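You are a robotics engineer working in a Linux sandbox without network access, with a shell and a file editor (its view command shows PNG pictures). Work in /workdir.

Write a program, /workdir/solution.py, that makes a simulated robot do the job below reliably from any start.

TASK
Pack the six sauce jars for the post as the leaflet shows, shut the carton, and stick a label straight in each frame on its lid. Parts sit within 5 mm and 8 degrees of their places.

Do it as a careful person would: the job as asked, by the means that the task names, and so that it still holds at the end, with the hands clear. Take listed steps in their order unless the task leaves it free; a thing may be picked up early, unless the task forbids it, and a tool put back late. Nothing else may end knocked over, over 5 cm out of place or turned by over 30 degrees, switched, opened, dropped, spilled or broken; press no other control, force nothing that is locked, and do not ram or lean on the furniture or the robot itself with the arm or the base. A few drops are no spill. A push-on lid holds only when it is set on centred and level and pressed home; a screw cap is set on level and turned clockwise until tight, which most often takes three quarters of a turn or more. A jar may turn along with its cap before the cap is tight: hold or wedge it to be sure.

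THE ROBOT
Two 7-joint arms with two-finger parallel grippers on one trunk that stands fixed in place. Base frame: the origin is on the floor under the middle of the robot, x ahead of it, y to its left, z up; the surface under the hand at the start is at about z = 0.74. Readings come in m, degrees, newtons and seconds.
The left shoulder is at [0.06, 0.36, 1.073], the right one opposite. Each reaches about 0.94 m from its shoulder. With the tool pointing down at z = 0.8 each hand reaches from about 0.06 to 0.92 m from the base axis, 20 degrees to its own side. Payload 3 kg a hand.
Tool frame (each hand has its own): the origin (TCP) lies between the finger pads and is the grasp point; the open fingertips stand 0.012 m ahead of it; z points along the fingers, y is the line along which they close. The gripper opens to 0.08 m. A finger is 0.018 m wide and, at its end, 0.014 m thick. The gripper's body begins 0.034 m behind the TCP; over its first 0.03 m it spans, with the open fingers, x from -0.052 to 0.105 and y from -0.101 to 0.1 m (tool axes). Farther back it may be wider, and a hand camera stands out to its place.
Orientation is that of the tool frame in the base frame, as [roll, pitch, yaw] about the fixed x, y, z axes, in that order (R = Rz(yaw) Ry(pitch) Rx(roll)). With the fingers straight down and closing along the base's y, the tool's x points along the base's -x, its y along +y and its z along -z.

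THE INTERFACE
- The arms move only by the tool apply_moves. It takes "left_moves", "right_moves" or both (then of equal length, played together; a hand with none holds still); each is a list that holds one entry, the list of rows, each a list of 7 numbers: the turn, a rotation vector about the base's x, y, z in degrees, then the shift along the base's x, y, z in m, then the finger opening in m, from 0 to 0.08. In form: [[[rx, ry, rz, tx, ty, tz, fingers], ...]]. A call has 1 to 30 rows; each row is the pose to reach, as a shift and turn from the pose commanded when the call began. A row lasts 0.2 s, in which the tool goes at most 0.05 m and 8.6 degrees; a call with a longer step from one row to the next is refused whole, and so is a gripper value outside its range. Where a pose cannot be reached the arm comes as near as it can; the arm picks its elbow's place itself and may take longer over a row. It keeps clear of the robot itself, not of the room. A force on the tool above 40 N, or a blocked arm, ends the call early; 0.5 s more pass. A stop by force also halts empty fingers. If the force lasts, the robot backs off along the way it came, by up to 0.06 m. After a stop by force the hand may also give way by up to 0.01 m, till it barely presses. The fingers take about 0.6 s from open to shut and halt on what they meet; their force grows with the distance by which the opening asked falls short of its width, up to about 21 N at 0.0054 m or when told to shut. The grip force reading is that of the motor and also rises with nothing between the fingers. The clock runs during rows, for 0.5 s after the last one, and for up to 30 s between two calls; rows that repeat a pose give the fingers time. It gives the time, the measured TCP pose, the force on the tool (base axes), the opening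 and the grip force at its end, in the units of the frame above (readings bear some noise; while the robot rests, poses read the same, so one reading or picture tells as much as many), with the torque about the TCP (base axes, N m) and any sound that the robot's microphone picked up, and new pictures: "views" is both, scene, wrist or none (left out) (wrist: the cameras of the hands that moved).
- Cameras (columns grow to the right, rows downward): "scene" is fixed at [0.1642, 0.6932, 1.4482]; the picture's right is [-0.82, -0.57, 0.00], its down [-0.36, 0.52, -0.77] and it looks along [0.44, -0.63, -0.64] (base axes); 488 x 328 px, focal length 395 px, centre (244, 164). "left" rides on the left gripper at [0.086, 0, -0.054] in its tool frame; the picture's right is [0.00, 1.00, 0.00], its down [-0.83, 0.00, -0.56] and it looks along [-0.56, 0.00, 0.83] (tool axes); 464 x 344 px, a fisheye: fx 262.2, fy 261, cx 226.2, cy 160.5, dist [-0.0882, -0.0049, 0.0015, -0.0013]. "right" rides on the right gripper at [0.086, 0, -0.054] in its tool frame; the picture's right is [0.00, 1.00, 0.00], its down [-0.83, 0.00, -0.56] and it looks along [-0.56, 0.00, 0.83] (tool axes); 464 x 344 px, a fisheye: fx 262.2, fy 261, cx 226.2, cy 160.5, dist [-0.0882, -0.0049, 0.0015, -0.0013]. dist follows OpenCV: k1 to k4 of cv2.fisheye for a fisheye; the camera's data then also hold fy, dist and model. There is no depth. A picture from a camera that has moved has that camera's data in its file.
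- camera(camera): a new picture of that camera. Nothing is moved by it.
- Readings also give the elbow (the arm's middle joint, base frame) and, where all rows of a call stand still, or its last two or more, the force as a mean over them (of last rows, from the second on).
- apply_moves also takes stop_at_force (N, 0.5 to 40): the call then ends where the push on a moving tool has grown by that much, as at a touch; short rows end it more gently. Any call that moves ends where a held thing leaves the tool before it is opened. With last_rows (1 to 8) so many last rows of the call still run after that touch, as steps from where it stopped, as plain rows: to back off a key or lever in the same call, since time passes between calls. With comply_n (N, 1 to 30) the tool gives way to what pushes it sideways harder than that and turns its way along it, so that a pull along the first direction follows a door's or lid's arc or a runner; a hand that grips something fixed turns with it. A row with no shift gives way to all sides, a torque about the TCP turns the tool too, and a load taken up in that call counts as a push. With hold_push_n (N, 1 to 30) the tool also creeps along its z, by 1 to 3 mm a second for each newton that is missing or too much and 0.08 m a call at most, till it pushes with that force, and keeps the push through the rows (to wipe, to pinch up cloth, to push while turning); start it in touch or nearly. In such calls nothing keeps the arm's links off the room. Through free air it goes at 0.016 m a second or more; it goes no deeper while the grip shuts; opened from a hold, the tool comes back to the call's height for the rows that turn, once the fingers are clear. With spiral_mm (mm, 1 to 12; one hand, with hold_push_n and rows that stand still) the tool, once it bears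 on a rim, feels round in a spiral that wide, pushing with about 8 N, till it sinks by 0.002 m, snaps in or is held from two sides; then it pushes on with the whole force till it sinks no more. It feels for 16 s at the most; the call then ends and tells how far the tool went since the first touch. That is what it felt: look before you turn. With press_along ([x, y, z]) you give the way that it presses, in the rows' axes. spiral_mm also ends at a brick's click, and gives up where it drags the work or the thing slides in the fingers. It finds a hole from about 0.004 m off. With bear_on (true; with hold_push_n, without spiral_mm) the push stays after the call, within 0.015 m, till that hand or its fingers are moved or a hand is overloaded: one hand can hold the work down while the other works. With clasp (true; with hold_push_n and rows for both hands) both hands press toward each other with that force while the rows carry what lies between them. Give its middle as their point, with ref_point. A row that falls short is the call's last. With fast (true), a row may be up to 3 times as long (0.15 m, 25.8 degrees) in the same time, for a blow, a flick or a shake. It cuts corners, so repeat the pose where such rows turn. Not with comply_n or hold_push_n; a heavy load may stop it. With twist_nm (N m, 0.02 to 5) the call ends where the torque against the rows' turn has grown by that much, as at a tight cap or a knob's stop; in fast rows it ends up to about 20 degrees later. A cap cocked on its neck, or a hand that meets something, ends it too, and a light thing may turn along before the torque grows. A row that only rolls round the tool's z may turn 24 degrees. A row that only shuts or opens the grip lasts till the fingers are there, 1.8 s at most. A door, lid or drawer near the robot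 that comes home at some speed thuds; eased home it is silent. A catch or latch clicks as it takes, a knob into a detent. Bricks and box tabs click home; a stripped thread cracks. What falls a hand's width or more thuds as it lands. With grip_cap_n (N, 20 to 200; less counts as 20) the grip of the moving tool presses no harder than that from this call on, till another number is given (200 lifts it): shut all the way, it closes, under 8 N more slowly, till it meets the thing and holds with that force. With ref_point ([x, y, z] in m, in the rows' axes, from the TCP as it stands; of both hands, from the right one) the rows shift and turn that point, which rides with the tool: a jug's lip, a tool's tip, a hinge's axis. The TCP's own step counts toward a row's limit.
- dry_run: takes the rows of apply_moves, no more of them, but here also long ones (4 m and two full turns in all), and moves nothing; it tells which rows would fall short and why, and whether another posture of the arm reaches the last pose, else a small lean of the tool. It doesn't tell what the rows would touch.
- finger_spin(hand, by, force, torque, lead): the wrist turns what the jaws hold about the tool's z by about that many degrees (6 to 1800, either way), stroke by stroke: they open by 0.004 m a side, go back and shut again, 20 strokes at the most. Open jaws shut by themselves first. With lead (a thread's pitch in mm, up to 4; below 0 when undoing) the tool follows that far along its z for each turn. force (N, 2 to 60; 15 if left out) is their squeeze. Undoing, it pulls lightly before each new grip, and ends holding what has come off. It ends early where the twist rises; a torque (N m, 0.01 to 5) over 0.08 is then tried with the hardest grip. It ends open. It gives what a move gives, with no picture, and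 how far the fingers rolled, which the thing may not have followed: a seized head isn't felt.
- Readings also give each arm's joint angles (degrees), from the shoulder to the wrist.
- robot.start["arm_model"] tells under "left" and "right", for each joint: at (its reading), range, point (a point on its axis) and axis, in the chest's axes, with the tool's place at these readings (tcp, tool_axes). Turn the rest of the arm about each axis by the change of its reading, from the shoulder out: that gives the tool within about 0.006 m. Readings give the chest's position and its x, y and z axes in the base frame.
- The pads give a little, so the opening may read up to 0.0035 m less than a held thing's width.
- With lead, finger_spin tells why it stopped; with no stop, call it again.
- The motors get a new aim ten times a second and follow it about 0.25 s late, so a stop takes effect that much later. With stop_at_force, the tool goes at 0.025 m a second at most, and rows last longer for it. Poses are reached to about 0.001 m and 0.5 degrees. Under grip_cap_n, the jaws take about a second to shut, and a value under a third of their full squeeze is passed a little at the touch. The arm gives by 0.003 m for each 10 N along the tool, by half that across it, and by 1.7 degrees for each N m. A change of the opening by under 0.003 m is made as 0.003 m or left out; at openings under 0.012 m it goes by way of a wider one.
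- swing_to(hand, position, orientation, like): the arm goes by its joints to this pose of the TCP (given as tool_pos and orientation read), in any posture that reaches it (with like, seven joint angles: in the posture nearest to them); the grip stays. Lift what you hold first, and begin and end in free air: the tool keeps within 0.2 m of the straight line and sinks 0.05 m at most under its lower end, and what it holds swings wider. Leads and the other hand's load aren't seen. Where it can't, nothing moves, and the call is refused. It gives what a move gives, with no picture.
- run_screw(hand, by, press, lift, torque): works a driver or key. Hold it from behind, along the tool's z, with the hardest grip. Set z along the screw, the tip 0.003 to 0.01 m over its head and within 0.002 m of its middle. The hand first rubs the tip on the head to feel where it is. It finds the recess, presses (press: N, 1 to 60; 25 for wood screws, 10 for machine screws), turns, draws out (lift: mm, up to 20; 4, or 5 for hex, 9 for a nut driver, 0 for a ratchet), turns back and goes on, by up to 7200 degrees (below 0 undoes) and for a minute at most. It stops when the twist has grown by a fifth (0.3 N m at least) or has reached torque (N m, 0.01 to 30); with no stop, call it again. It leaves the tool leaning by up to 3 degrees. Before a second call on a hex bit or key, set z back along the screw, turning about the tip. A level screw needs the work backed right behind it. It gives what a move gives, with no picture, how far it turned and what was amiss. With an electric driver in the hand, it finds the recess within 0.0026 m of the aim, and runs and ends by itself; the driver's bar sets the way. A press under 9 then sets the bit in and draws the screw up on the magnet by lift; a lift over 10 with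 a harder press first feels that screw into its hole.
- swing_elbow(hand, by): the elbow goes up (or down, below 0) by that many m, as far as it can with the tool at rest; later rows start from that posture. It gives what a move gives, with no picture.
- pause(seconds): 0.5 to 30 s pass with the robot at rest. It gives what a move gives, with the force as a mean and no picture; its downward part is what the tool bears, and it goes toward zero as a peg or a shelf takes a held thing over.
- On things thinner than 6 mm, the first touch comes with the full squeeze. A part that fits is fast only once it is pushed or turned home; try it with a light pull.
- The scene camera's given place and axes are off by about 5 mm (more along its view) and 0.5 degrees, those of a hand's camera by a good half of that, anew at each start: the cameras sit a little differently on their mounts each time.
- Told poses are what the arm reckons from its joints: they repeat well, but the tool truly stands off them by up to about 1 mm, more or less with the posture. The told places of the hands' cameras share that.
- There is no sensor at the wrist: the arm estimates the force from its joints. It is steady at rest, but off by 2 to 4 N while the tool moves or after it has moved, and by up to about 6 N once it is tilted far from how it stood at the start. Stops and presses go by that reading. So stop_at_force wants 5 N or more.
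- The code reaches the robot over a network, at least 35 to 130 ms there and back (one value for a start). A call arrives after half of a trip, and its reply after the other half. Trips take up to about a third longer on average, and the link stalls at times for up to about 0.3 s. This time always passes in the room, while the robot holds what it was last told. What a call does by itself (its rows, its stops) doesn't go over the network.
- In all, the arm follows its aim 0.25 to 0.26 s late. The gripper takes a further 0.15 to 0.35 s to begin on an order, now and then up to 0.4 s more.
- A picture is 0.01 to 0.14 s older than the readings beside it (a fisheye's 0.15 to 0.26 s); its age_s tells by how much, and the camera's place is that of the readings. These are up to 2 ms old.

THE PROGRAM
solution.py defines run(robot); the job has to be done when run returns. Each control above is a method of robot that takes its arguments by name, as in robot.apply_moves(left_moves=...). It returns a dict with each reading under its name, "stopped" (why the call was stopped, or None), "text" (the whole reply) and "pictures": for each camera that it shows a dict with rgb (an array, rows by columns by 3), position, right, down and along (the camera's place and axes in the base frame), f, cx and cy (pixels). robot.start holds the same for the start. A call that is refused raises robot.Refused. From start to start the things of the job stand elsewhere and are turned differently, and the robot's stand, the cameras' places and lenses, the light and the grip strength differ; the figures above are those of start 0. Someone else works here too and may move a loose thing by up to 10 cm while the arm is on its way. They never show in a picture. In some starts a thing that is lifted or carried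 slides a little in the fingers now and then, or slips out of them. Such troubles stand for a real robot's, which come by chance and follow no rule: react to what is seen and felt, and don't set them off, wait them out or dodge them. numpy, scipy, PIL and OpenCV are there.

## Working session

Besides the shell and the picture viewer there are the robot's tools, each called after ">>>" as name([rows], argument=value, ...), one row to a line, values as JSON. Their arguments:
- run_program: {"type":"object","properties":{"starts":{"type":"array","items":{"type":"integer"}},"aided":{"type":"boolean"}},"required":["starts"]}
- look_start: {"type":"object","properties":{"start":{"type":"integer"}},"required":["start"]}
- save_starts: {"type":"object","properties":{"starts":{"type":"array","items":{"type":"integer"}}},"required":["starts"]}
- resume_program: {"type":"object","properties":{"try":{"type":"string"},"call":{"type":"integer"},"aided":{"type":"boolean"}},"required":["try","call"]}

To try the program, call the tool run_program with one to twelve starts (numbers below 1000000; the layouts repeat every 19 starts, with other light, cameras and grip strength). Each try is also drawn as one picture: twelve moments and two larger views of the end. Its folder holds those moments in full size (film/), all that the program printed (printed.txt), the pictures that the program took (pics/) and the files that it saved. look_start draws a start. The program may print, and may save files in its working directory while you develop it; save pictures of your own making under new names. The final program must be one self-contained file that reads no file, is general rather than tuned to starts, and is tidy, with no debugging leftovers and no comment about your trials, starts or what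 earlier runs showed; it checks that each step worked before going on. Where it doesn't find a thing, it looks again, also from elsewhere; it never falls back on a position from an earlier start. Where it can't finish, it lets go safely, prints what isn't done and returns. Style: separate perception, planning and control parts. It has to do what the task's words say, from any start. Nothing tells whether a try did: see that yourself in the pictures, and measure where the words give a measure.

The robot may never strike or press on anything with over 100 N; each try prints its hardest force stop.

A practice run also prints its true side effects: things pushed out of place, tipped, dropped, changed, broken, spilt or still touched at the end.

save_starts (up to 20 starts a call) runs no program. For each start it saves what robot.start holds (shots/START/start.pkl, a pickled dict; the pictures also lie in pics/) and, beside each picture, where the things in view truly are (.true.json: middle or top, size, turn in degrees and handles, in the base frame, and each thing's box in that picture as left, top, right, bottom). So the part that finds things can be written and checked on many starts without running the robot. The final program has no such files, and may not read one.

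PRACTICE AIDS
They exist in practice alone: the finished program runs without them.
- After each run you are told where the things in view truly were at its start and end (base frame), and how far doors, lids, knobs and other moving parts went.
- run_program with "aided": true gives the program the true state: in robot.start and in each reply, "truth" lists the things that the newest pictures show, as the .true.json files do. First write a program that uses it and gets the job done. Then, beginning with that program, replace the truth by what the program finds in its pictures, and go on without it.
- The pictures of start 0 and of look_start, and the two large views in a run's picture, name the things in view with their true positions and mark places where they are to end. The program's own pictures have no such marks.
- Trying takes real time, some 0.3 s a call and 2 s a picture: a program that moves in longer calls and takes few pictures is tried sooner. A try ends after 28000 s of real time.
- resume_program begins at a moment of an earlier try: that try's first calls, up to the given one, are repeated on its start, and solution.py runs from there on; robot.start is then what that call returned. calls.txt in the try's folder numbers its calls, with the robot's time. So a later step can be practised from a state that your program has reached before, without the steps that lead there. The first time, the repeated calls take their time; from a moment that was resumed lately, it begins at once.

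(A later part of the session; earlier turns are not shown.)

```bash
cd /workdir; cut -c1-260 $(ls -d runs/012*)/printed.txt | head -60
```

```text
t8.5 right [449.9 -250.2 930.1 | -180.00 0.00 -160.00] err [-0.1 -0.2  0.1] [ 0. -0. -0.] F [ 0.6  0.  -1.1] T [0.0, -0.03, -0.13] op 0.0799 gf 0.1 stop None []
{'stopped': None, 'text': 'right hand would fall short: row 1, 2 (row 1: joint 2, 4 at its end (1 is at the shoulder); short by 0.079 m and 5.0 degrees; no clear posture reaches the last pose from here; it does with the tool turned by [-15.0, 3.0, 0.0] degrees
35 0.18 0.79 right hand would fall short: row 1, 2 (row 1: joint 2, 4 at its end (1 is at the shoulder); short by 0.079 m and 5.0 degrees; no clear posture reaches the last pose from here; it does with the tool turned by [-15.0, 3.0, 0.0] degr
35 0.18 0.9 right hand would fall short: row 1, 2 (row 1: joint 2, 4 at its end (1 is at the shoulder); short by 0.079 m and 5.0 degrees; another posture of the arm reaches the last pose)
35 0.21 0.79 right hand would fall short: row 1, 2 (row 1: joint 2, 4 at its end (1 is at the shoulder); short by 0.046 m and 3.0 degrees; another posture of the arm reaches the last pose)
35 0.21 0.9 right hand would fall short: row 1, 2 (row 1: joint 2, 4 at its end (1 is at the shoulder); short by 0.046 m and 3.0 degrees; another posture of the arm reaches the last pose)
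35 0.24 0.79 right hand would fall short: row 1, 2 (row 1: joint 2, 4 at its end (1 is at the shoulder); short by 0.012 m and 1.0 degrees; another posture of the arm reaches the last pose)
35 0.24 0.9 right hand would fall short: row 1, 2 (row 1: joint 2, 4 at its end (1 is at the shoulder); short by 0.012 m and 1.0 degrees; another posture of the arm reaches the last pose)
35 0.28 0.79 every row is in reach
35 0.28 0.9 every row is in reach
35 0.78 0.79 every row is in reach
35 0.78 0.9 every row is in reach
35 0.8 0.79 every row is in reach
35 0.8 0.9 every row is in reach
35 0.82 0.79 right hand would fall short: row 1, 2 (row 1: the arm is stretched; short by 0.016 m and 1.0 degrees; no clear posture reaches the last pose from here; it does with the tool turned by [17.0, -25.0, 0.0] degrees about the base axes
35 0.82 0.9 right hand would fall short: row 1, 2 (row 1: the arm is stretched; short by 0.016 m and 1.0 degrees; no clear posture reaches the last pose from here; it does with the tool turned by [30.0, -5.0, 0.0] degrees about the base axes)
0 0.18 0.79 right hand would fall short: row 1, 2 (row 1: joint 4 at its end (1 is at the shoulder); short by 0.077 m and 7.0 degrees; no clear posture reaches the last pose from here; it does with the tool turned by [-11.0, 11.0, 0.0] degree
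0 0.18 0.9 right hand would fall short: row 1, 2 (row 1: joint 4 at its end (1 is at the shoulder); short by 0.077 m and 7.0 degrees; another posture of the arm reaches the last pose)
0 0.21 0.79 right hand would fall short: row 1, 2 (row 1: joint 2, 4 at its end (1 is at the shoulder); short by 0.044 m and 4.0 degrees; another posture of the arm reaches the last pose)
0 0.21 0.9 right hand would fall short: row 1, 2 (row 1: joint 2, 4 at its end (1 is at the shoulder); short by 0.044 m and 4.0 degrees; another posture of the arm reaches the last pose)
0 0.24 0.79 right hand would fall short: row 1, 2 (row 1: joint 2, 4 at its end (1 is at the shoulder); short by 0.011 m and 1.0 degrees; another posture of the arm reaches the last pose)
0 0.24 0.9 right hand would fall short: row 1, 2 (row 1: joint 2, 4 at its end (1 is at the shoulder); short by 0.011 m and 1.0 degrees; another posture of the arm reaches the last pose)
0 0.28 0.79 every row is in reach
0 0.28 0.9 every row is in reach
t13.9 right [273.0 -210.5 899.7 | 179.90 -0.10 -145.20] err [ 0.   0.4 -0.3] [-0.1  0.1  0.2] F [ 1.3  1.  -0.4] T [-0.13, -0.11, -0.1] op 0.0799 gf 0.0 stop None []
[-18.6, -75.7, 76.1, 173.8, 74.6, 77.4, -47.2]
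t15.5 right [272.8 -211.3 840.6 | 179.90 -0.10 -145.20] err [-0.2 -0.4  0.6] [-0.1  0.1  0.2] F [-1.4 -0.7 -1.2] T [-0.17, -0.29, -0.32] op 0.0799 gf 0.0 stop None []
[-22.8, -77.8, 93.7, 173.2, 92.2, 77.6, -50.7]
t18.5 right [273.3 -210.8 899.6 | -179.80 0.40 -79.60] err [ 0.3  0.1 -0.4] [ 0.2 -0.4 -0.4] F [-0.5 -1.2 -1.4] T [0.03, -0.11, -0.18] op 0.0799 gf 0.0 stop None []
[-19.5, -80.0, 77.6, 173.8, 77.1, 81.4, -113.9]
t20.1 right [273.0 -210.2 840.4 | 179.80 -0.40 -80.20] err [0.  0.7 0.4] [-0.2  0.4  0.2] F [ 0.1 -0.7  1. ] T [0.1, 0.12, 0.02] op 0.0799 gf 0.2 stop None []
[-22.7, -78.9, 94.2, 173.0, 92.3, 78.5, -115.3]
t24.6 right [273.4 -211.3 899.5 | -180.00 0.30 150.10] err [ 0.4 -0.4 -0.5] [-0.  -0.3 -0.1] F [ 0.9  0.  -0.2] T [0.0, 0.05, -0.23] op 0.0799 gf 0.1 stop None []
[-20.2, -83.9, 79.1, 173.6, 78.4, 84.8, 16.0]
t26.2 right [272.7 -211.0 840.8 | -180.00 -0.30 150.20] err [-0.3 -0.1  0.8] [ 0.   0.3 -0.2] F [ 0.7 -0.8 -1.1] T [0.08, -0.04, -0.08] op 0.0799 gf 0.1 stop None []
[-22.7, -81.0, 94.5, 173.3, 93.5, 80.8, 13.9]
t27.2 right [271.0 -212.6 846.8 | 179.90 -0.30 157.40] err [ 30.8  21.2 -53.2] [-0.2  0.2 57.6] F [ 0.2 -1.8 -2.1] T [0.17, -0.03, -0.19] op 0.0799 gf 0.1 stop None ['right hand out of reach, approached as far as the arm can: row 2 (row 2: joint 4 at its end (
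[-21.9, -79.0, 92.2, 173.9, 91.1, 79.1, 7.0]
t27.9 right [270.2 -212.6 845.9 | -179.80 -0.40 160.70] err [30.  21.2  5.9] [-0.   0.5 54.3] F [ 0.  -2.7 -1.6] T [0.11, -0.04, -0.09] op 0.0799 gf 0.1 stop None ['right hand out of reach, approached as far as the arm can: row 1 (row 1: joint 4 at its end (1 
[-22.0, -76.8, 91.9, 173.8, 90.2, 77.1, 3.8]
t28.7 right [270.2 -212.9 847.3 | -179.80 -0.40 166.00] err [ 30.   20.9 -52.7] [ -0.3   0.5 114. ] F [-1.3 -2.   0.7] T [0.12, -0.19, -0.13] op 0.0799 gf 0.1 stop None ['right hand out of reach, approached as far as the arm can: row 1 (row 1: joint 4 at its e
[-21.8, -78.5, 91.8, 173.8, 90.3, 78.7, -1.4]
t29.7 right [269.2 -213.2 847.2 | -179.50 -0.60 173.40] err [29.  20.6  7.2] [ -0.2   0.9 106.6] F [ 0.3 -2.2  0.7] T [0.11, -0.05, -0.11] op 0.0799 gf 0.1 stop None ['right hand out of reach, approached as far as the arm can: row 2 (row 2: joint 4 at its end 
[-21.8, -77.9, 91.8, 173.7, 89.8, 78.3, -8.7]
t30.5 right [269.2 -213.4 849.1 | -179.50 -0.60 172.40] err [ 29.   20.4 -50.9] [  0.6   0.5 -22.4] F [ 0.2 -1.5 -0.1] T [0.1, -0.08, -0.18] op 0.0799 gf 0.2 stop None ['right hand out of reach, approached as far as the arm can: row 1 (row 1: joint 4 at its en
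[-21.6, -80.6, 91.9, 173.8, 90.3, 81.0, -7.6]
t31.2 right [268.4 -213.8 849.0 | -179.50 -0.60 171.40] err [28.2 20.   9. ] [  0.6   0.5 -21.4] F [ 0.1 -1.   0. ] T [-0.01, -0.14, -0.08] op 0.0799 gf 0.0 stop None ['right hand out of reach, approached as far as the arm can: row 1 (row 1: joint 4 at its end
[-21.4, -80.5, 91.9, 174.0, 90.3, 80.9, -6.5]
t33.4 right [450.5 -250.6 930.3 | -179.90 -0.40 -160.00] err [ 0.5 -0.6  0.3] [ 0.1  0.4 -0. ] F [-1.2  0.4 -0.3] T [-0.17, -0.21, -0.01] op 0.0799 gf 0.1 stop None []
[-67.2, -76.5, 80.9, 147.1, 74.7, 83.7, -54.5]
t: 33.4
left_tool_pos: [0.7197, 0.3399, 1.0499]
left_orientation: [179.8, -0.1, -179.8]
left_wrist_force: [-0.6, 0.4, -1.0]
left_mean force: [-0.69, 0.48, -1.05]
left_wrist_torque: [-0.02, 0.05, -0.11]
left_opening: 0.0799
left_gripper_force: 0.0
left_joint angles: [7.7, 20.7, -6.8, 93.7, 2.4, 65.9, 0.5]
left_elbow: [0.2481, 0.345, 1.34]
```

```bash
cd /workdir; ls -la . dev tmp | head -120; cat dev/p0_geom.py; cat dev/p1_view.py
```

```text
.:
total 60
drwxr-xr-x  8 agent agent  4096 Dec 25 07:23 .
drwxr-xr-x 22 root  root   4096 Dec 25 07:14 ..
drwxr-xr-x  2 agent agent  4096 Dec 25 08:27 dev
drwxr-xr-x  2 agent agent  4096 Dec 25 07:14 pics
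drwxr-xr-x 29 agent agent  4096 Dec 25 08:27 runs
drwxr-xr-x 21 agent agent  4096 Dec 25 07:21 shots
-rw-r--r--  1 agent agent 26537 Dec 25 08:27 solution.py
drwxr-xr-x  3 agent agent  4096 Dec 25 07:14 start0
drwxr-xr-x  2 agent agent  4096 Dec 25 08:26 tmp

dev:
total 140
drwxr-xr-x 2 agent agent  4096 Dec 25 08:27 .
drwxr-xr-x 8 agent agent  4096 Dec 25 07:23 ..
-rw-r--r-- 1 agent agent  1962 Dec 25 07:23 base.py
-rw-r--r-- 1 agent agent  1549 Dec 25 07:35 d0.py
-rw-r--r-- 1 agent agent  1134 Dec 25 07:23 e1.py
-rw-r--r-- 1 agent agent  1630 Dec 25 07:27 e2.py
-rw-r--r-- 1 agent agent  4267 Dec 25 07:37 e3.py
-rw-r--r-- 1 agent agent  1445 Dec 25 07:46 e4.py
-rw-r--r-- 1 agent agent  1619 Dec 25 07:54 e5.py
-rw-r--r-- 1 agent agent  2637 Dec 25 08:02 e6.py
-rw-r--r-- 1 agent agent  1177 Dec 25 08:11 e7.py
-rw-r--r-- 1 agent agent  1248 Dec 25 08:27 e8.py
-rw-r--r-- 1 agent agent   194 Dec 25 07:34 env.py
-rw-r--r-- 1 agent agent  1081 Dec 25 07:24 mont.py
-rw-r--r-- 1 agent agent  1812 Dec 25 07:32 p0_geom.py
-rw-r--r-- 1 agent agent 20266 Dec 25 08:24 p1_view.py
-rw-r--r-- 1 agent agent  6578 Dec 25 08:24 p2_things.py
-rw-r--r-- 1 agent agent   890 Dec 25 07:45 show.py
-rw-r--r-- 1 agent agent   693 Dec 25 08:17 sv.py
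-rw-r--r-- 1 agent agent  1111 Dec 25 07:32 t1.py
-rw-r--r-- 1 agent agent  1340 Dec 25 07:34 t2.py
-rw-r--r-- 1 agent agent  2461 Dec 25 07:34 t3.py
-rw-r--r-- 1 agent agent  2412 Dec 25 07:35 t4.py
-rw-r--r-- 1 agent agent  2550 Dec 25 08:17 t5.py
-rw-r--r-- 1 agent agent   720 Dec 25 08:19 t6.py
-rw-r--r-- 1 agent agent  2051 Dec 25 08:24 t7.py
-rw-r--r-- 1 agent agent  1690 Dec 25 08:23 t8.py
-rw-r--r-- 1 agent agent  3728 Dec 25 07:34 tools.py
-rw-r--r-- 1 agent agent  3211 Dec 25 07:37 x_control.py

tmp:
total 15864
drwxr-xr-x 2 agent agent    4096 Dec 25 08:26 .
drwxr-xr-x 8 agent agent    4096 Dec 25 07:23 ..
-rw-r--r-- 1 agent agent  917901 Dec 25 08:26 a.png
-rw-r--r-- 1 agent agent 1687306 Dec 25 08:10 b.png
-rw-r--r-- 1 agent agent 3277325 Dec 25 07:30 c.png
-rw-r--r-- 1 agent agent   52104 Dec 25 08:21 cand0.pkl
-rw-r--r-- 1 agent agent   46917 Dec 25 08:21 cand10.pkl
-rw-r--r-- 1 agent agent 1558001 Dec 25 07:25 d.png
-rw-r--r-- 1 agent agent 2146781 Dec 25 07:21 mont0.png
-rw-r--r-- 1 agent agent 2201849 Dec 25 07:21 mont1.png
-rw-r--r-- 1 agent agent     457 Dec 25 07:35 mounts0.pkl
-rw-r--r-- 1 agent agent    1427 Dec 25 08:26 o1.txt
-rw-r--r-- 1 agent agent    1278 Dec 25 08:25 o2.txt
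-rw-r--r-- 1 agent agent 1371484 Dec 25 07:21 s0_left.png
-rw-r--r-- 1 agent agent 1428908 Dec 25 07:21 s0_right.png
-rw-r--r-- 1 agent agent 1436877 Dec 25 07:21 s0_scene.png
-rw-r--r-- 1 agent agent   37734 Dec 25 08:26 world0.pkl
-rw-r--r-- 1 agent agent   33985 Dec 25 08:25 world10.pkl
import itertools

import cv2
import numpy as np
from scipy import ndimage
from scipy.spatial.transform import Rotation

# ---------------------------------------------------------------------------
# Geometry: poses are 4 x 4 matrices, lengths are in m, angles in degrees
# ---------------------------------------------------------------------------

MM = 0.001
X, Y, Z = np.eye(3)
DOWN = np.diag([-1.0, 1.0, -1.0, 1.0])      # fingers down, hand camera looking ahead


def shift(x=0.0, y=0.0, z=0.0):
    pose = np.eye(4)
    pose[:3, 3] = x, y, z
    return pose


def turn(axis, degrees):
    pose = np.eye(4)
    pose[:3, :3] = Rotation.from_rotvec(np.asarray(axis) * degrees, degrees=True).as_matrix()
    return pose


def upright(x, y, z, yaw=0.0):
    return shift(x, y, z) @ turn(Z, yaw)


def inverse(pose):
    out = np.eye(4)
    out[:3, :3] = pose[:3, :3].T
    out[:3, 3] = -pose[:3, :3].T @ pose[:3, 3]
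    return out


def apply(pose, points):
    return np.asarray(points) @ pose[:3, :3].T + pose[:3, 3]


def nudged(pose, twist):
    """The pose after a small shift and turn (radians), both in its own axes."""
    step = shift(*twist[:3])
    step[:3, :3] = Rotation.from_rotvec(twist[3:]).as_matrix()
    return pose @ step


def twist_of(pose):
    return np.r_[pose[:3, 3], Rotation.from_matrix(pose[:3, :3]).as_rotvec()]


def yaw_of(pose):
    return np.degrees(np.arctan2(pose[1, 0] - pose[0, 1], pose[0, 0] + pose[1, 1]))


def lean_of(pose):
    return np.degrees(np.arccos(np.clip(pose[2, 2], -1, 1)))


def wrap(degrees, period=360.0):
    return (degrees + period / 2) % period - period / 2


def unit(vectors):
    return vectors / np.maximum(np.linalg.norm(vectors, axis=-1, keepdims=True), 1e-12)


def flat_distance(a, b):
    return float(np.linalg.norm(a[:2, 3] - b[:2, 3]))

# ---------------------------------------------------------------------------
# Perception 1: pictures, and fitting models of known things to their edges
# ---------------------------------------------------------------------------

def hand_blocks(opening, margin=0.0):
    """The gripper as boxes (middle, half size) in the tool frame."""
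    blocks = [((0, 0, -70 * MM), (31 * MM, 104 * MM, 36 * MM))]
    for side in (-1, 1):
        y = opening / 2
        blocks.append(((0, side * (y + 7 * MM), 1 * MM), (9 * MM, 7.5 * MM, 11 * MM)))
        blocks.append(((0, side * (y + 12 * MM), -15 * MM), (10.5 * MM, 10 * MM, 7 * MM)))
        blocks.append(((0, side * (y + 16 * MM), -28 * MM), (10.5 * MM, 11 * MM, 7 * MM)))
    return [(np.array(middle), np.array(half) + margin) for middle, half in blocks]


def crosses_box(eye, points, middle, half):
    """Which of the sight lines from the eye to the points pass through a box."""
    way = points - eye
    way = np.where(np.abs(way) < 1e-9, 1e-9, way)
    low, high = (middle - half - eye) / way, (middle + half - eye) / way
    enter, leave = np.minimum(low, high).max(axis=-1), np.maximum(low, high).min(axis=-1)
    return (enter < leave) & (enter < 1) & (leave > 0)


def crosses_drum(eye, points, radius, bottom, top):
    """Which of the sight lines pass through a cylinder round the z axis."""
    way = points - eye
    a = np.maximum((way[..., :2] ** 2).sum(axis=-1), 1e-12)
    b = way[..., :2] @ eye[:2]
    root = np.sqrt(np.maximum(b * b - a * (eye[:2] @ eye[:2] - radius ** 2), 0))
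    rise = np.where(np.abs(way[..., 2]) < 1e-9, 1e-9, way[..., 2])
    low, high = (bottom - eye[2]) / rise, (top - eye[2]) / rise
    enter = np.maximum((-b - root) / a, np.minimum(low, high))
    leave = np.minimum((-b + root) / a, np.maximum(low, high))
    return (enter < leave) & (enter < 1) & (leave > 0)


class Mount:
    """How far a hand camera truly sits from its told place."""

    def __init__(self):
        self.pose = np.eye(4)


class View:
    """One picture of a hand camera, balanced so that the bench is grey."""

    LENS_RADIUS = 252
    TINTS = {"light": (0.30, 0.45, 0.25), "brown": (1, 0, -1), "gold": (0.3, 0.9, -1.2),
             "red": (1, -1, 0), "pink": (1.3, -1.4, 0.1), "dark": (-0.30, -0.45, -0.25)}
    HUES = {"brown": ((0.30, -0.35), (0.10, 0.14)), "gold": ((0.21, -0.85), (0.14, 0.35)),
            "red": ((1.10, -0.15), (0.60, 0.30)), "pink": ((0.27, 0.05), (0.14, 0.09)),
            "white": ((0.02, -0.02), (0.15, 0.15))}     # middle and width of log(r/g), log(b/g)

    def __init__(self, picture, tool, opening, mount):
        axes = np.column_stack([picture["right"], picture["down"], picture["along"]])
        self.told = shift(*picture["position"])
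        self.told[:3, :3] = Rotation.from_matrix(axes).as_matrix()
        self.tool, self.opening, self.mount = tool, opening, mount
        self.focal = np.array([picture["f"], picture.get("fy", picture["f"])])
        self.centre = np.array([picture["cx"], picture["cy"]]) - 0.5
        self.bend = np.r_[1.0, picture.get("dist", np.zeros(4))]
        raw = picture["rgb"].astype(np.float32)
        self.size = raw.shape[1::-1]
        self.grid = np.stack(np.meshgrid(*map(np.arange, self.size)), axis=-1).astype(float)
        self.open = self._open_pixels()
        self.rgb = raw / self._bench_colour(raw)
        self.layers = {}

    @property
    def pose(self):
        return self.told @ self.mount.pose

    @property
    def eye(self):
        return self.pose[:3, 3]

    def _open_pixels(self):
        """Pixels inside the lens circle that do not show the hand itself."""
        coarse = self.grid[::2, ::2]
        to_tool = inverse(self.tool)
        eye, far = apply(to_tool, self.eye), apply(to_tool, self.eye + self.rays(coarse))
        free = np.linalg.norm(coarse - self.centre, axis=-1) < self.LENS_RADIUS
        for middle, half in hand_blocks(self.opening, 2.5 * MM):
            free &= ~crosses_box(eye, far, middle, half)
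        free[[0, -1], :] = free[:, [0, -1]] = False
        return cv2.resize(free.astype(np.uint8), self.size, interpolation=cv2.INTER_NEAREST) > 0

    def _bench_colour(self, raw):
        """The bench is the bluest of the large, fairly bright areas."""
        pixels = cv2.blur(raw, (5, 5))[self.open][::7] + 1
        pixels = pixels[pixels.sum(axis=1) > 0.7 * np.median(pixels.sum(axis=1))]
        warmth = pixels[:, 0] / pixels[:, 2]
        low, high = np.percentile(warmth, [4, 22])
        return np.median(pixels[(warmth >= low) & (warmth <= high)], axis=0).astype(np.float32)

    def layer(self, tint):
        if tint not in self.layers:
            self.layers[tint] = self.rgb @ np.float32(self.TINTS[tint])
        return self.layers[tint]

    def likeness(self, hue):
        """How well each pixel matches a hue (0 to 1); white also has to be lighter than the bench."""
        if ("hue", hue) not in self.layers:
            logs = np.log(cv2.GaussianBlur(self.rgb, (0, 0), 0.8) + 0.03)
            middle, width = np.float32(self.HUES[hue])
            match = 1 / (1 + (((logs[..., ::2] - logs[..., 1:2] - middle) / width) ** 2).sum(axis=-1) ** 2)
            if hue == "white":
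                match = np.clip(logs[..., 1] / 0.5, -0.5, match)
            self.layers["hue", hue] = match
        return self.layers["hue", hue]

    def project(self, points):
        local = apply(inverse(self.pose), points)
        across = np.maximum(np.hypot(local[..., 0], local[..., 1]), 1e-9)
        angle = np.minimum(np.arctan2(across, local[..., 2]), 1.5)
        radius = angle * np.polyval(self.bend[::-1], angle ** 2)
        return self.centre + self.focal * local[..., :2] * (radius / across)[..., None]

    def rays(self, pixels):
        flat = (np.asarray(pixels, float) - self.centre) / self.focal
        radius = np.maximum(np.linalg.norm(flat, axis=-1), 1e-9)
        angles = np.linspace(0, 1.5, 300)
        angle = np.interp(radius, angles * np.polyval(self.bend[::-1], angles ** 2), angles)
        local = np.concatenate([flat * (np.sin(angle) / radius)[..., None], np.cos(angle)[..., None]], axis=-1)
        return local @ self.pose[:3, :3].T

    def onto_level(self, pixels, z):
        rays = self.rays(pixels)
        return self.eye + rays * ((z - self.eye[2]) / np.minimum(rays[..., 2:], -1e-3))

    def shows(self, pixels):
        column = np.clip(np.rint(pixels[..., 0]).astype(int), 0, self.size[0] - 1)
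        row = np.clip(np.rint(pixels[..., 1]).astype(int), 0, self.size[1] - 1)
        return self.open[row, column]

    @staticmethod
    def sample(layer, pixels):
        return ndimage.map_coordinates(layer, [pixels[..., 1], pixels[..., 0]], order=1, mode="nearest")


def span(low, high, step):
    return np.linspace(low, high, 1 + int(np.ceil(abs(high - low) / step)))


def round_about(radius, count=24):
    angles = np.linspace(0, 2 * np.pi, count, endpoint=False)
    return radius * np.column_stack([np.cos(angles), np.sin(angles)])


def area(x_range, y_range, step=6.0):
    return np.array(list(itertools.product(span(*x_range, step), span(*y_range, step))))


def border(half_x, half_y, step=6.0):
    points = area((-half_x, half_x), (-half_y, half_y), step)
    return points[(np.abs(points) > np.array([half_x, half_y]) - 0.01).any(axis=1)]


class Shape:
    """A model of a thing; its methods take mm, with the origin under the thing's middle.

    Marks lie along its edges. Each has a place, the edge's direction, a direction towards
    the side on which its tint is stronger, and the radius of the rod whose outline it is.
    Patches say where a hue is expected (or not, with a weight below zero).
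    Boxes and drums block the sight; the points on their tops keep the hands away.
    """

    def __init__(self, name, period):
        self.name, self.period = name, period       # it looks the same when turned by period
        self.points, self.tangents, self.inward, self.tops = np.zeros((4, 0, 3))
        self.radii, self.tints = np.zeros(0), np.zeros(0, dtype="U12")
        self.boxes, self.drums, self.patches = [], [], []

    def marks(self, points, tangents, inward, tint, rod=0.0):
        count = len(points)
        self.points = np.vstack([self.points, points * MM])
        self.tangents = np.vstack([self.tangents, np.broadcast_to(tangents, (count, 3))])
        self.inward = np.vstack([self.inward, np.broadcast_to(inward, (count, 3))])
        self.radii = np.r_[self.radii, np.full(count, rod * MM)]
        self.tints = np.r_[self.tints, [tint] * count]

    def line(self, start, end, inward, tint, count, rod=0.0):
        start, end = np.array(start, float), np.array(end, float)
        shares = (np.arange(count)[:, None] + 1.0) / (count + 1)
        self.marks(start + shares * (end - start), unit(end - start), inward, tint, rod)

    def rectangle(self, half_x, half_y, z, tint, counts, sense=1, x=0.0, y=0.0):
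        for side in (-1, 1):
            self.line((x - half_x, y + side * half_y, z), (x + half_x, y + side * half_y, z),
                      -sense * side * Y, tint, counts[0])
            self.line((x + side * half_x, y - half_y, z), (x + side * half_x, y + half_y, z),
                      -sense * side * X, tint, counts[1])

    def circle(self, radius, z, tint, count, sense=1, y=0.0, rod=0.0, inward=None):
        outward = np.column_stack([round_about(1.0, count), np.zeros(count)])
        self.marks(outward * radius + (0, y, z), np.cross(Z, outward),
                   -sense * outward if inward is None else inward, tint, rod)

    def include(self, other, offset):
        """Take over the marks of another shape."""
        for index in range(len(other.points)):
            self.marks(other.points[[index]] / MM + offset, other.tangents[index], other.inward[index],
                       other.tints[index], other.radii[index] / MM)

    def patch(self, hue, weight, z, *points):
        self.patches.append((hue, weight, z * MM, np.vstack(points) * MM))

    def top(self, points, z):
        self.tops = np.vstack([self.tops, np.column_stack([points, np.broadcast_to(z, len(points))]) * MM])

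    def box(self, x_range, y_range, z_range):
        low, high = np.array([x_range, y_range, z_range], float).T * MM
        self.boxes.append(((low + high) / 2, np.abs(high - low) / 2))
        self.top(area(x_range, y_range), z_range[1])

    def drum(self, radius, bottom, top):
        self.drums.append((radius * MM, bottom * MM, top * MM))

    def blocks(self, eye, points, margin):
        hidden = np.zeros(points.shape[:-1], bool)
        for middle, half in self.boxes:
            hidden |= crosses_box(eye, points, middle, np.maximum(half + margin, 1e-5))
        for radius, bottom, top in self.drums:
            hidden |= crosses_drum(eye, points, radius + margin, bottom - margin, top + margin)
        return hidden


class Thing:
    """A shape at a pose, with how well the pictures bore that pose out (0 to 1)."""

    def __init__(self, shape, pose):
        self.shape, self.pose, self.support, self.marks_seen = shape, pose, 0.0, 0

    @property
    def place(self):
        return self.pose[:3, 3]

    def hides(self, eye, points, margin):
        to_local = inverse(self.pose)
        return self.shape.blocks(apply(to_local, eye), apply(to_local, points), margin)

    def outline(self, view, others=()):
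        """The marks in sight: their places, pixels, picture normals and tints."""
        shape, axes = self.shape, self.pose[:3, :3]
        points, tangents = apply(self.pose, shape.points), shape.tangents @ axes.T
        sight = unit(points - view.eye)
        across = np.cross(tangents, sight)
        broad = np.linalg.norm(across, axis=1) > 0.3
        across = unit(across)
        facing = (across * (shape.inward @ axes.T)).sum(axis=1)
        across *= np.where(shape.radii != 0, np.sign(shape.radii), np.sign(facing))[:, None]
        points = points - across * np.abs(shape.radii)[:, None]
        pixels = view.project(points)
        along = unit(view.project(points + tangents * MM) - pixels)
        normals = np.column_stack([-along[:, 1], along[:, 0]])
        normals *= np.sign(((view.project(points + across * MM) - pixels) * normals).sum(axis=1))[:, None]
        seen = broad & view.shows(pixels) & ((np.abs(facing) > 0.1) | (shape.radii != 0))
        seen &= ~self.hides(view.eye, points, -0.3 * MM)
        for other in others:
            if other is not self:
                seen &= ~other.hides(view.eye, points - 2 * MM * sight, 1.0 * MM)
        return points[seen], pixels[seen], normals[seen], shape.tints[seen]


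def edge_profiles(view, pixels, normals, tints, reach):
    """How strongly each mark's edge shows at offsets along its normal."""
    offsets = np.arange(-reach - 1.0, reach + 1.01, 0.5)
    along = np.column_stack([normals[:, 1], -normals[:, 0]])
    spots = (pixels[:, None, None] + offsets[:, None, None] * normals[:, None, None]
             + np.array([-1.0, 0.0, 1.0])[:, None] * along[:, None, None])
    light = view.sample(view.layer("light"), spots).mean(axis=2)
    strength = np.zeros((len(pixels), len(offsets) - 2))
    for tint in np.unique(tints):
        rows = tints == tint
        for name in tint.split("|"):
            if name == "line":
                profile = light[rows]
                padded = np.pad(profile, ((0, 0), (3, 3)), mode="edge")
                value = (np.minimum(padded[:, :-6], padded[:, 6:]) - profile)[:, 1:-1] * 2
            else:
                profile = view.sample(view.layer(name), spots[rows]).mean(axis=2)
                value = profile[:, 2:] - profile[:, :-2]
            strength[rows] = np.maximum(strength[rows], value)
    return offsets[1:-1], strength / (light.mean(axis=1, keepdims=True) + 0.3)


def find_edges(view, pixels, normals, tints, reach):
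    """For each mark: the offset in pixels to its edge, and a weight from 0 to 1."""
    offsets, strength = edge_profiles(view, pixels, normals, tints, reach)
    left, middle, right = strength[:, :-2], strength[:, 1:-1], strength[:, 2:]
    peaks = np.where((middle >= left) & (middle > right), middle, 0)
    best = np.argmax(np.sqrt(peaks) * np.exp(-0.5 * (offsets[1:-1] / reach) ** 2), axis=1)
    rows = np.arange(len(pixels))
    a, b, c = left[rows, best], middle[rows, best], right[rows, best]
    offset = offsets[1:-1][best] + 0.5 * np.clip((c - a) / np.maximum(2 * (2 * b - a - c), 1e-6), -0.5, 0.5)
    return offset, np.clip((peaks[rows, best] - 0.015) / 0.045, 0, 1)


def edge_equations(thing, view, others, reach):
    """Offsets of the edges, weights, and their rates with the thing's and the camera's twist."""
    points, pixels, normals, tints = thing.outline(view, others)
    if len(points) == 0:
        return np.zeros(0), np.zeros(0), np.zeros((0, 6)), np.zeros((0, 6))
    offset, weight = find_edges(view, pixels, normals, tints, reach)
    rate = np.column_stack([((view.project(points + axis * 1e-4) - pixels) * normals).sum(axis=1) / 1e-4
                            for axis in (X, Y, Z)])

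    def by_twist(pose):
        return np.hstack([rate @ pose[:3, :3], np.cross(points - pose[:3, 3], rate) @ pose[:3, :3]])

    return offset, weight, by_twist(thing.pose), -by_twist(view.pose)


def spread(x, y, z, roll, pitch, yaw):
    """How far a pose may stray, in mm and degrees about its own axes."""
    return np.maximum(np.r_[np.array([x, y, z]) * MM, np.radians([roll, pitch, yaw])], 1e-6)


ON_BENCH = spread(30, 30, 0, 0, 0, 20)
MOUNT_SPREAD = spread(3, 3, 3, 0.3, 0.3, 0.3)
ARM_SPREAD = spread(0.3, 0.3, 0.3, 0.04, 0.04, 0.04)
EDGE_NOISE = 1.0        # pixels; generous, since neighbouring marks err alike


def fit(things, views, freedom=ON_BENCH, others=(), reaches=(6, 4, 3, 2, 1.5, 1.5), mounts=()):
    """Move the things (and the given camera mounts) until their edges match the pictures."""
    bodies = list(things) + list(mounts)
    homes = [thing.pose.copy() for thing in things] + [np.eye(4)] * len(mounts)
    spreads = np.concatenate([np.broadcast_to(freedom, (len(things), 6)).ravel()] + [MOUNT_SPREAD] * len(mounts))
    size = 6 * len(bodies)
    for reach in reaches:
        strayed = np.concatenate([twist_of(inverse(home) @ body.pose) for home, body in zip(homes, bodies)])
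        matrix, pull = np.diag(spreads ** -2.0), -strayed / spreads ** 2
        agreed, seen = np.zeros((2, len(things)))
        for view in views:
            own, own_pull = np.zeros((size + 6, size + 6)), np.zeros(size + 6)
            for index, thing in enumerate(things):
                offset, weight, by_thing, by_camera = edge_equations(thing, view, [*things, *others], reach)
                agreed[index] += ((weight > 0.2) & (np.abs(offset) < 1.0)).sum()
                seen[index] += len(offset)
                rows = np.zeros((len(offset), size + 6))
                rows[:, 6 * index:6 * index + 6], rows[:, size:] = by_thing, by_camera
                if view.mount in mounts:
                    column = 6 * bodies.index(view.mount)
                    rows[:, column:column + 6] = by_camera
                weight = weight / (1 + (offset / (0.45 * reach)) ** 2) / EDGE_NOISE ** 2
                own += rows.T @ (rows * weight[:, None])
                own_pull += rows.T @ (offset * weight)
            # Each picture has a small pose error of its own, which is solved away here.
            gain = own[:size, size:] @ np.linalg.inv(own[size:, size:] + np.diag(ARM_SPREAD ** -2.0))
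            matrix += own[:size, :size] - gain @ own[size:, :size]
            pull += own_pull[:size] - gain @ own_pull[size:]
        for body, step in zip(bodies, np.linalg.solve(matrix, pull).reshape(-1, 6)):
            body.pose = nudged(body.pose, step)
    for thing, good, count in zip(things, agreed, seen):
        thing.support, thing.marks_seen = good / max(count, 1), int(count)



class Survey:
    """Searches a part of the bench for things, by where their hues lie in all the given views."""

    CELL = 3 * MM
    UNSEEN = 0.2        # likeness given to cells that no view shows

    def __init__(self, views, low, high):
        self.views, self.low, self.maps = views, np.array(low, float), {}
        self.grid = np.stack(np.meshgrid(*(np.arange(a, b, self.CELL) for a, b in zip(low, high)),
                                         indexing="ij"), axis=-1)

    def level(self, hue, z):
        """The mean likeness to a hue at a height; near views count most."""
        if (hue, round(z, 4)) not in self.maps:
            points = np.dstack([self.grid, np.full(self.grid.shape[:2], z)])
            weights = np.full(self.grid.shape[:2], 0.1)
            total = weights * self.UNSEEN
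            for view in self.views:
                pixels = view.project(points).astype(np.float32)
                weight = view.shows(pixels) / ((points - view.eye) ** 2).sum(axis=-1)
                total += weight * cv2.remap(view.likeness(hue), pixels, None, cv2.INTER_LINEAR)
                weights += weight
            self.maps[hue, round(z, 4)] = np.float32(total / weights)
        return self.maps[hue, round(z, 4)]

    def scores(self, shape, z, yaw):
        total = 0.0
        for hue, weight, height, points in shape.patches:
            cells = np.rint(points @ turn(Z, yaw)[:2, :2].T / self.CELL).astype(int)
            half = np.abs(cells).max()
            kernel = np.zeros((2 * half + 1, 2 * half + 1), np.float32)
            np.add.at(kernel, tuple((cells + half).T), weight / len(cells))
            total = total + cv2.filter2D(self.level(hue, z + height), -1, kernel, borderType=cv2.BORDER_REPLICATE)
        return total

    def candidates(self, shape, z, count, yaws=None):
        """The likeliest poses, best first, each with its score."""
        yaws = np.arange(0.0, max(shape.period, 1.0), 5.0) if yaws is None else yaws
        stack = np.array([self.scores(shape, z, yaw) for yaw in yaws])
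        best = stack.max(axis=0)
        peaks = np.argwhere(best == ndimage.maximum_filter(best, size=13))
        peaks = sorted(map(tuple, peaks), key=lambda cell: -best[cell])[:count]
        return [(best[cell], upright(*self.grid[cell], z, yaws[np.argmax(stack[(slice(None), *cell)])]))
                for cell in peaks]
```

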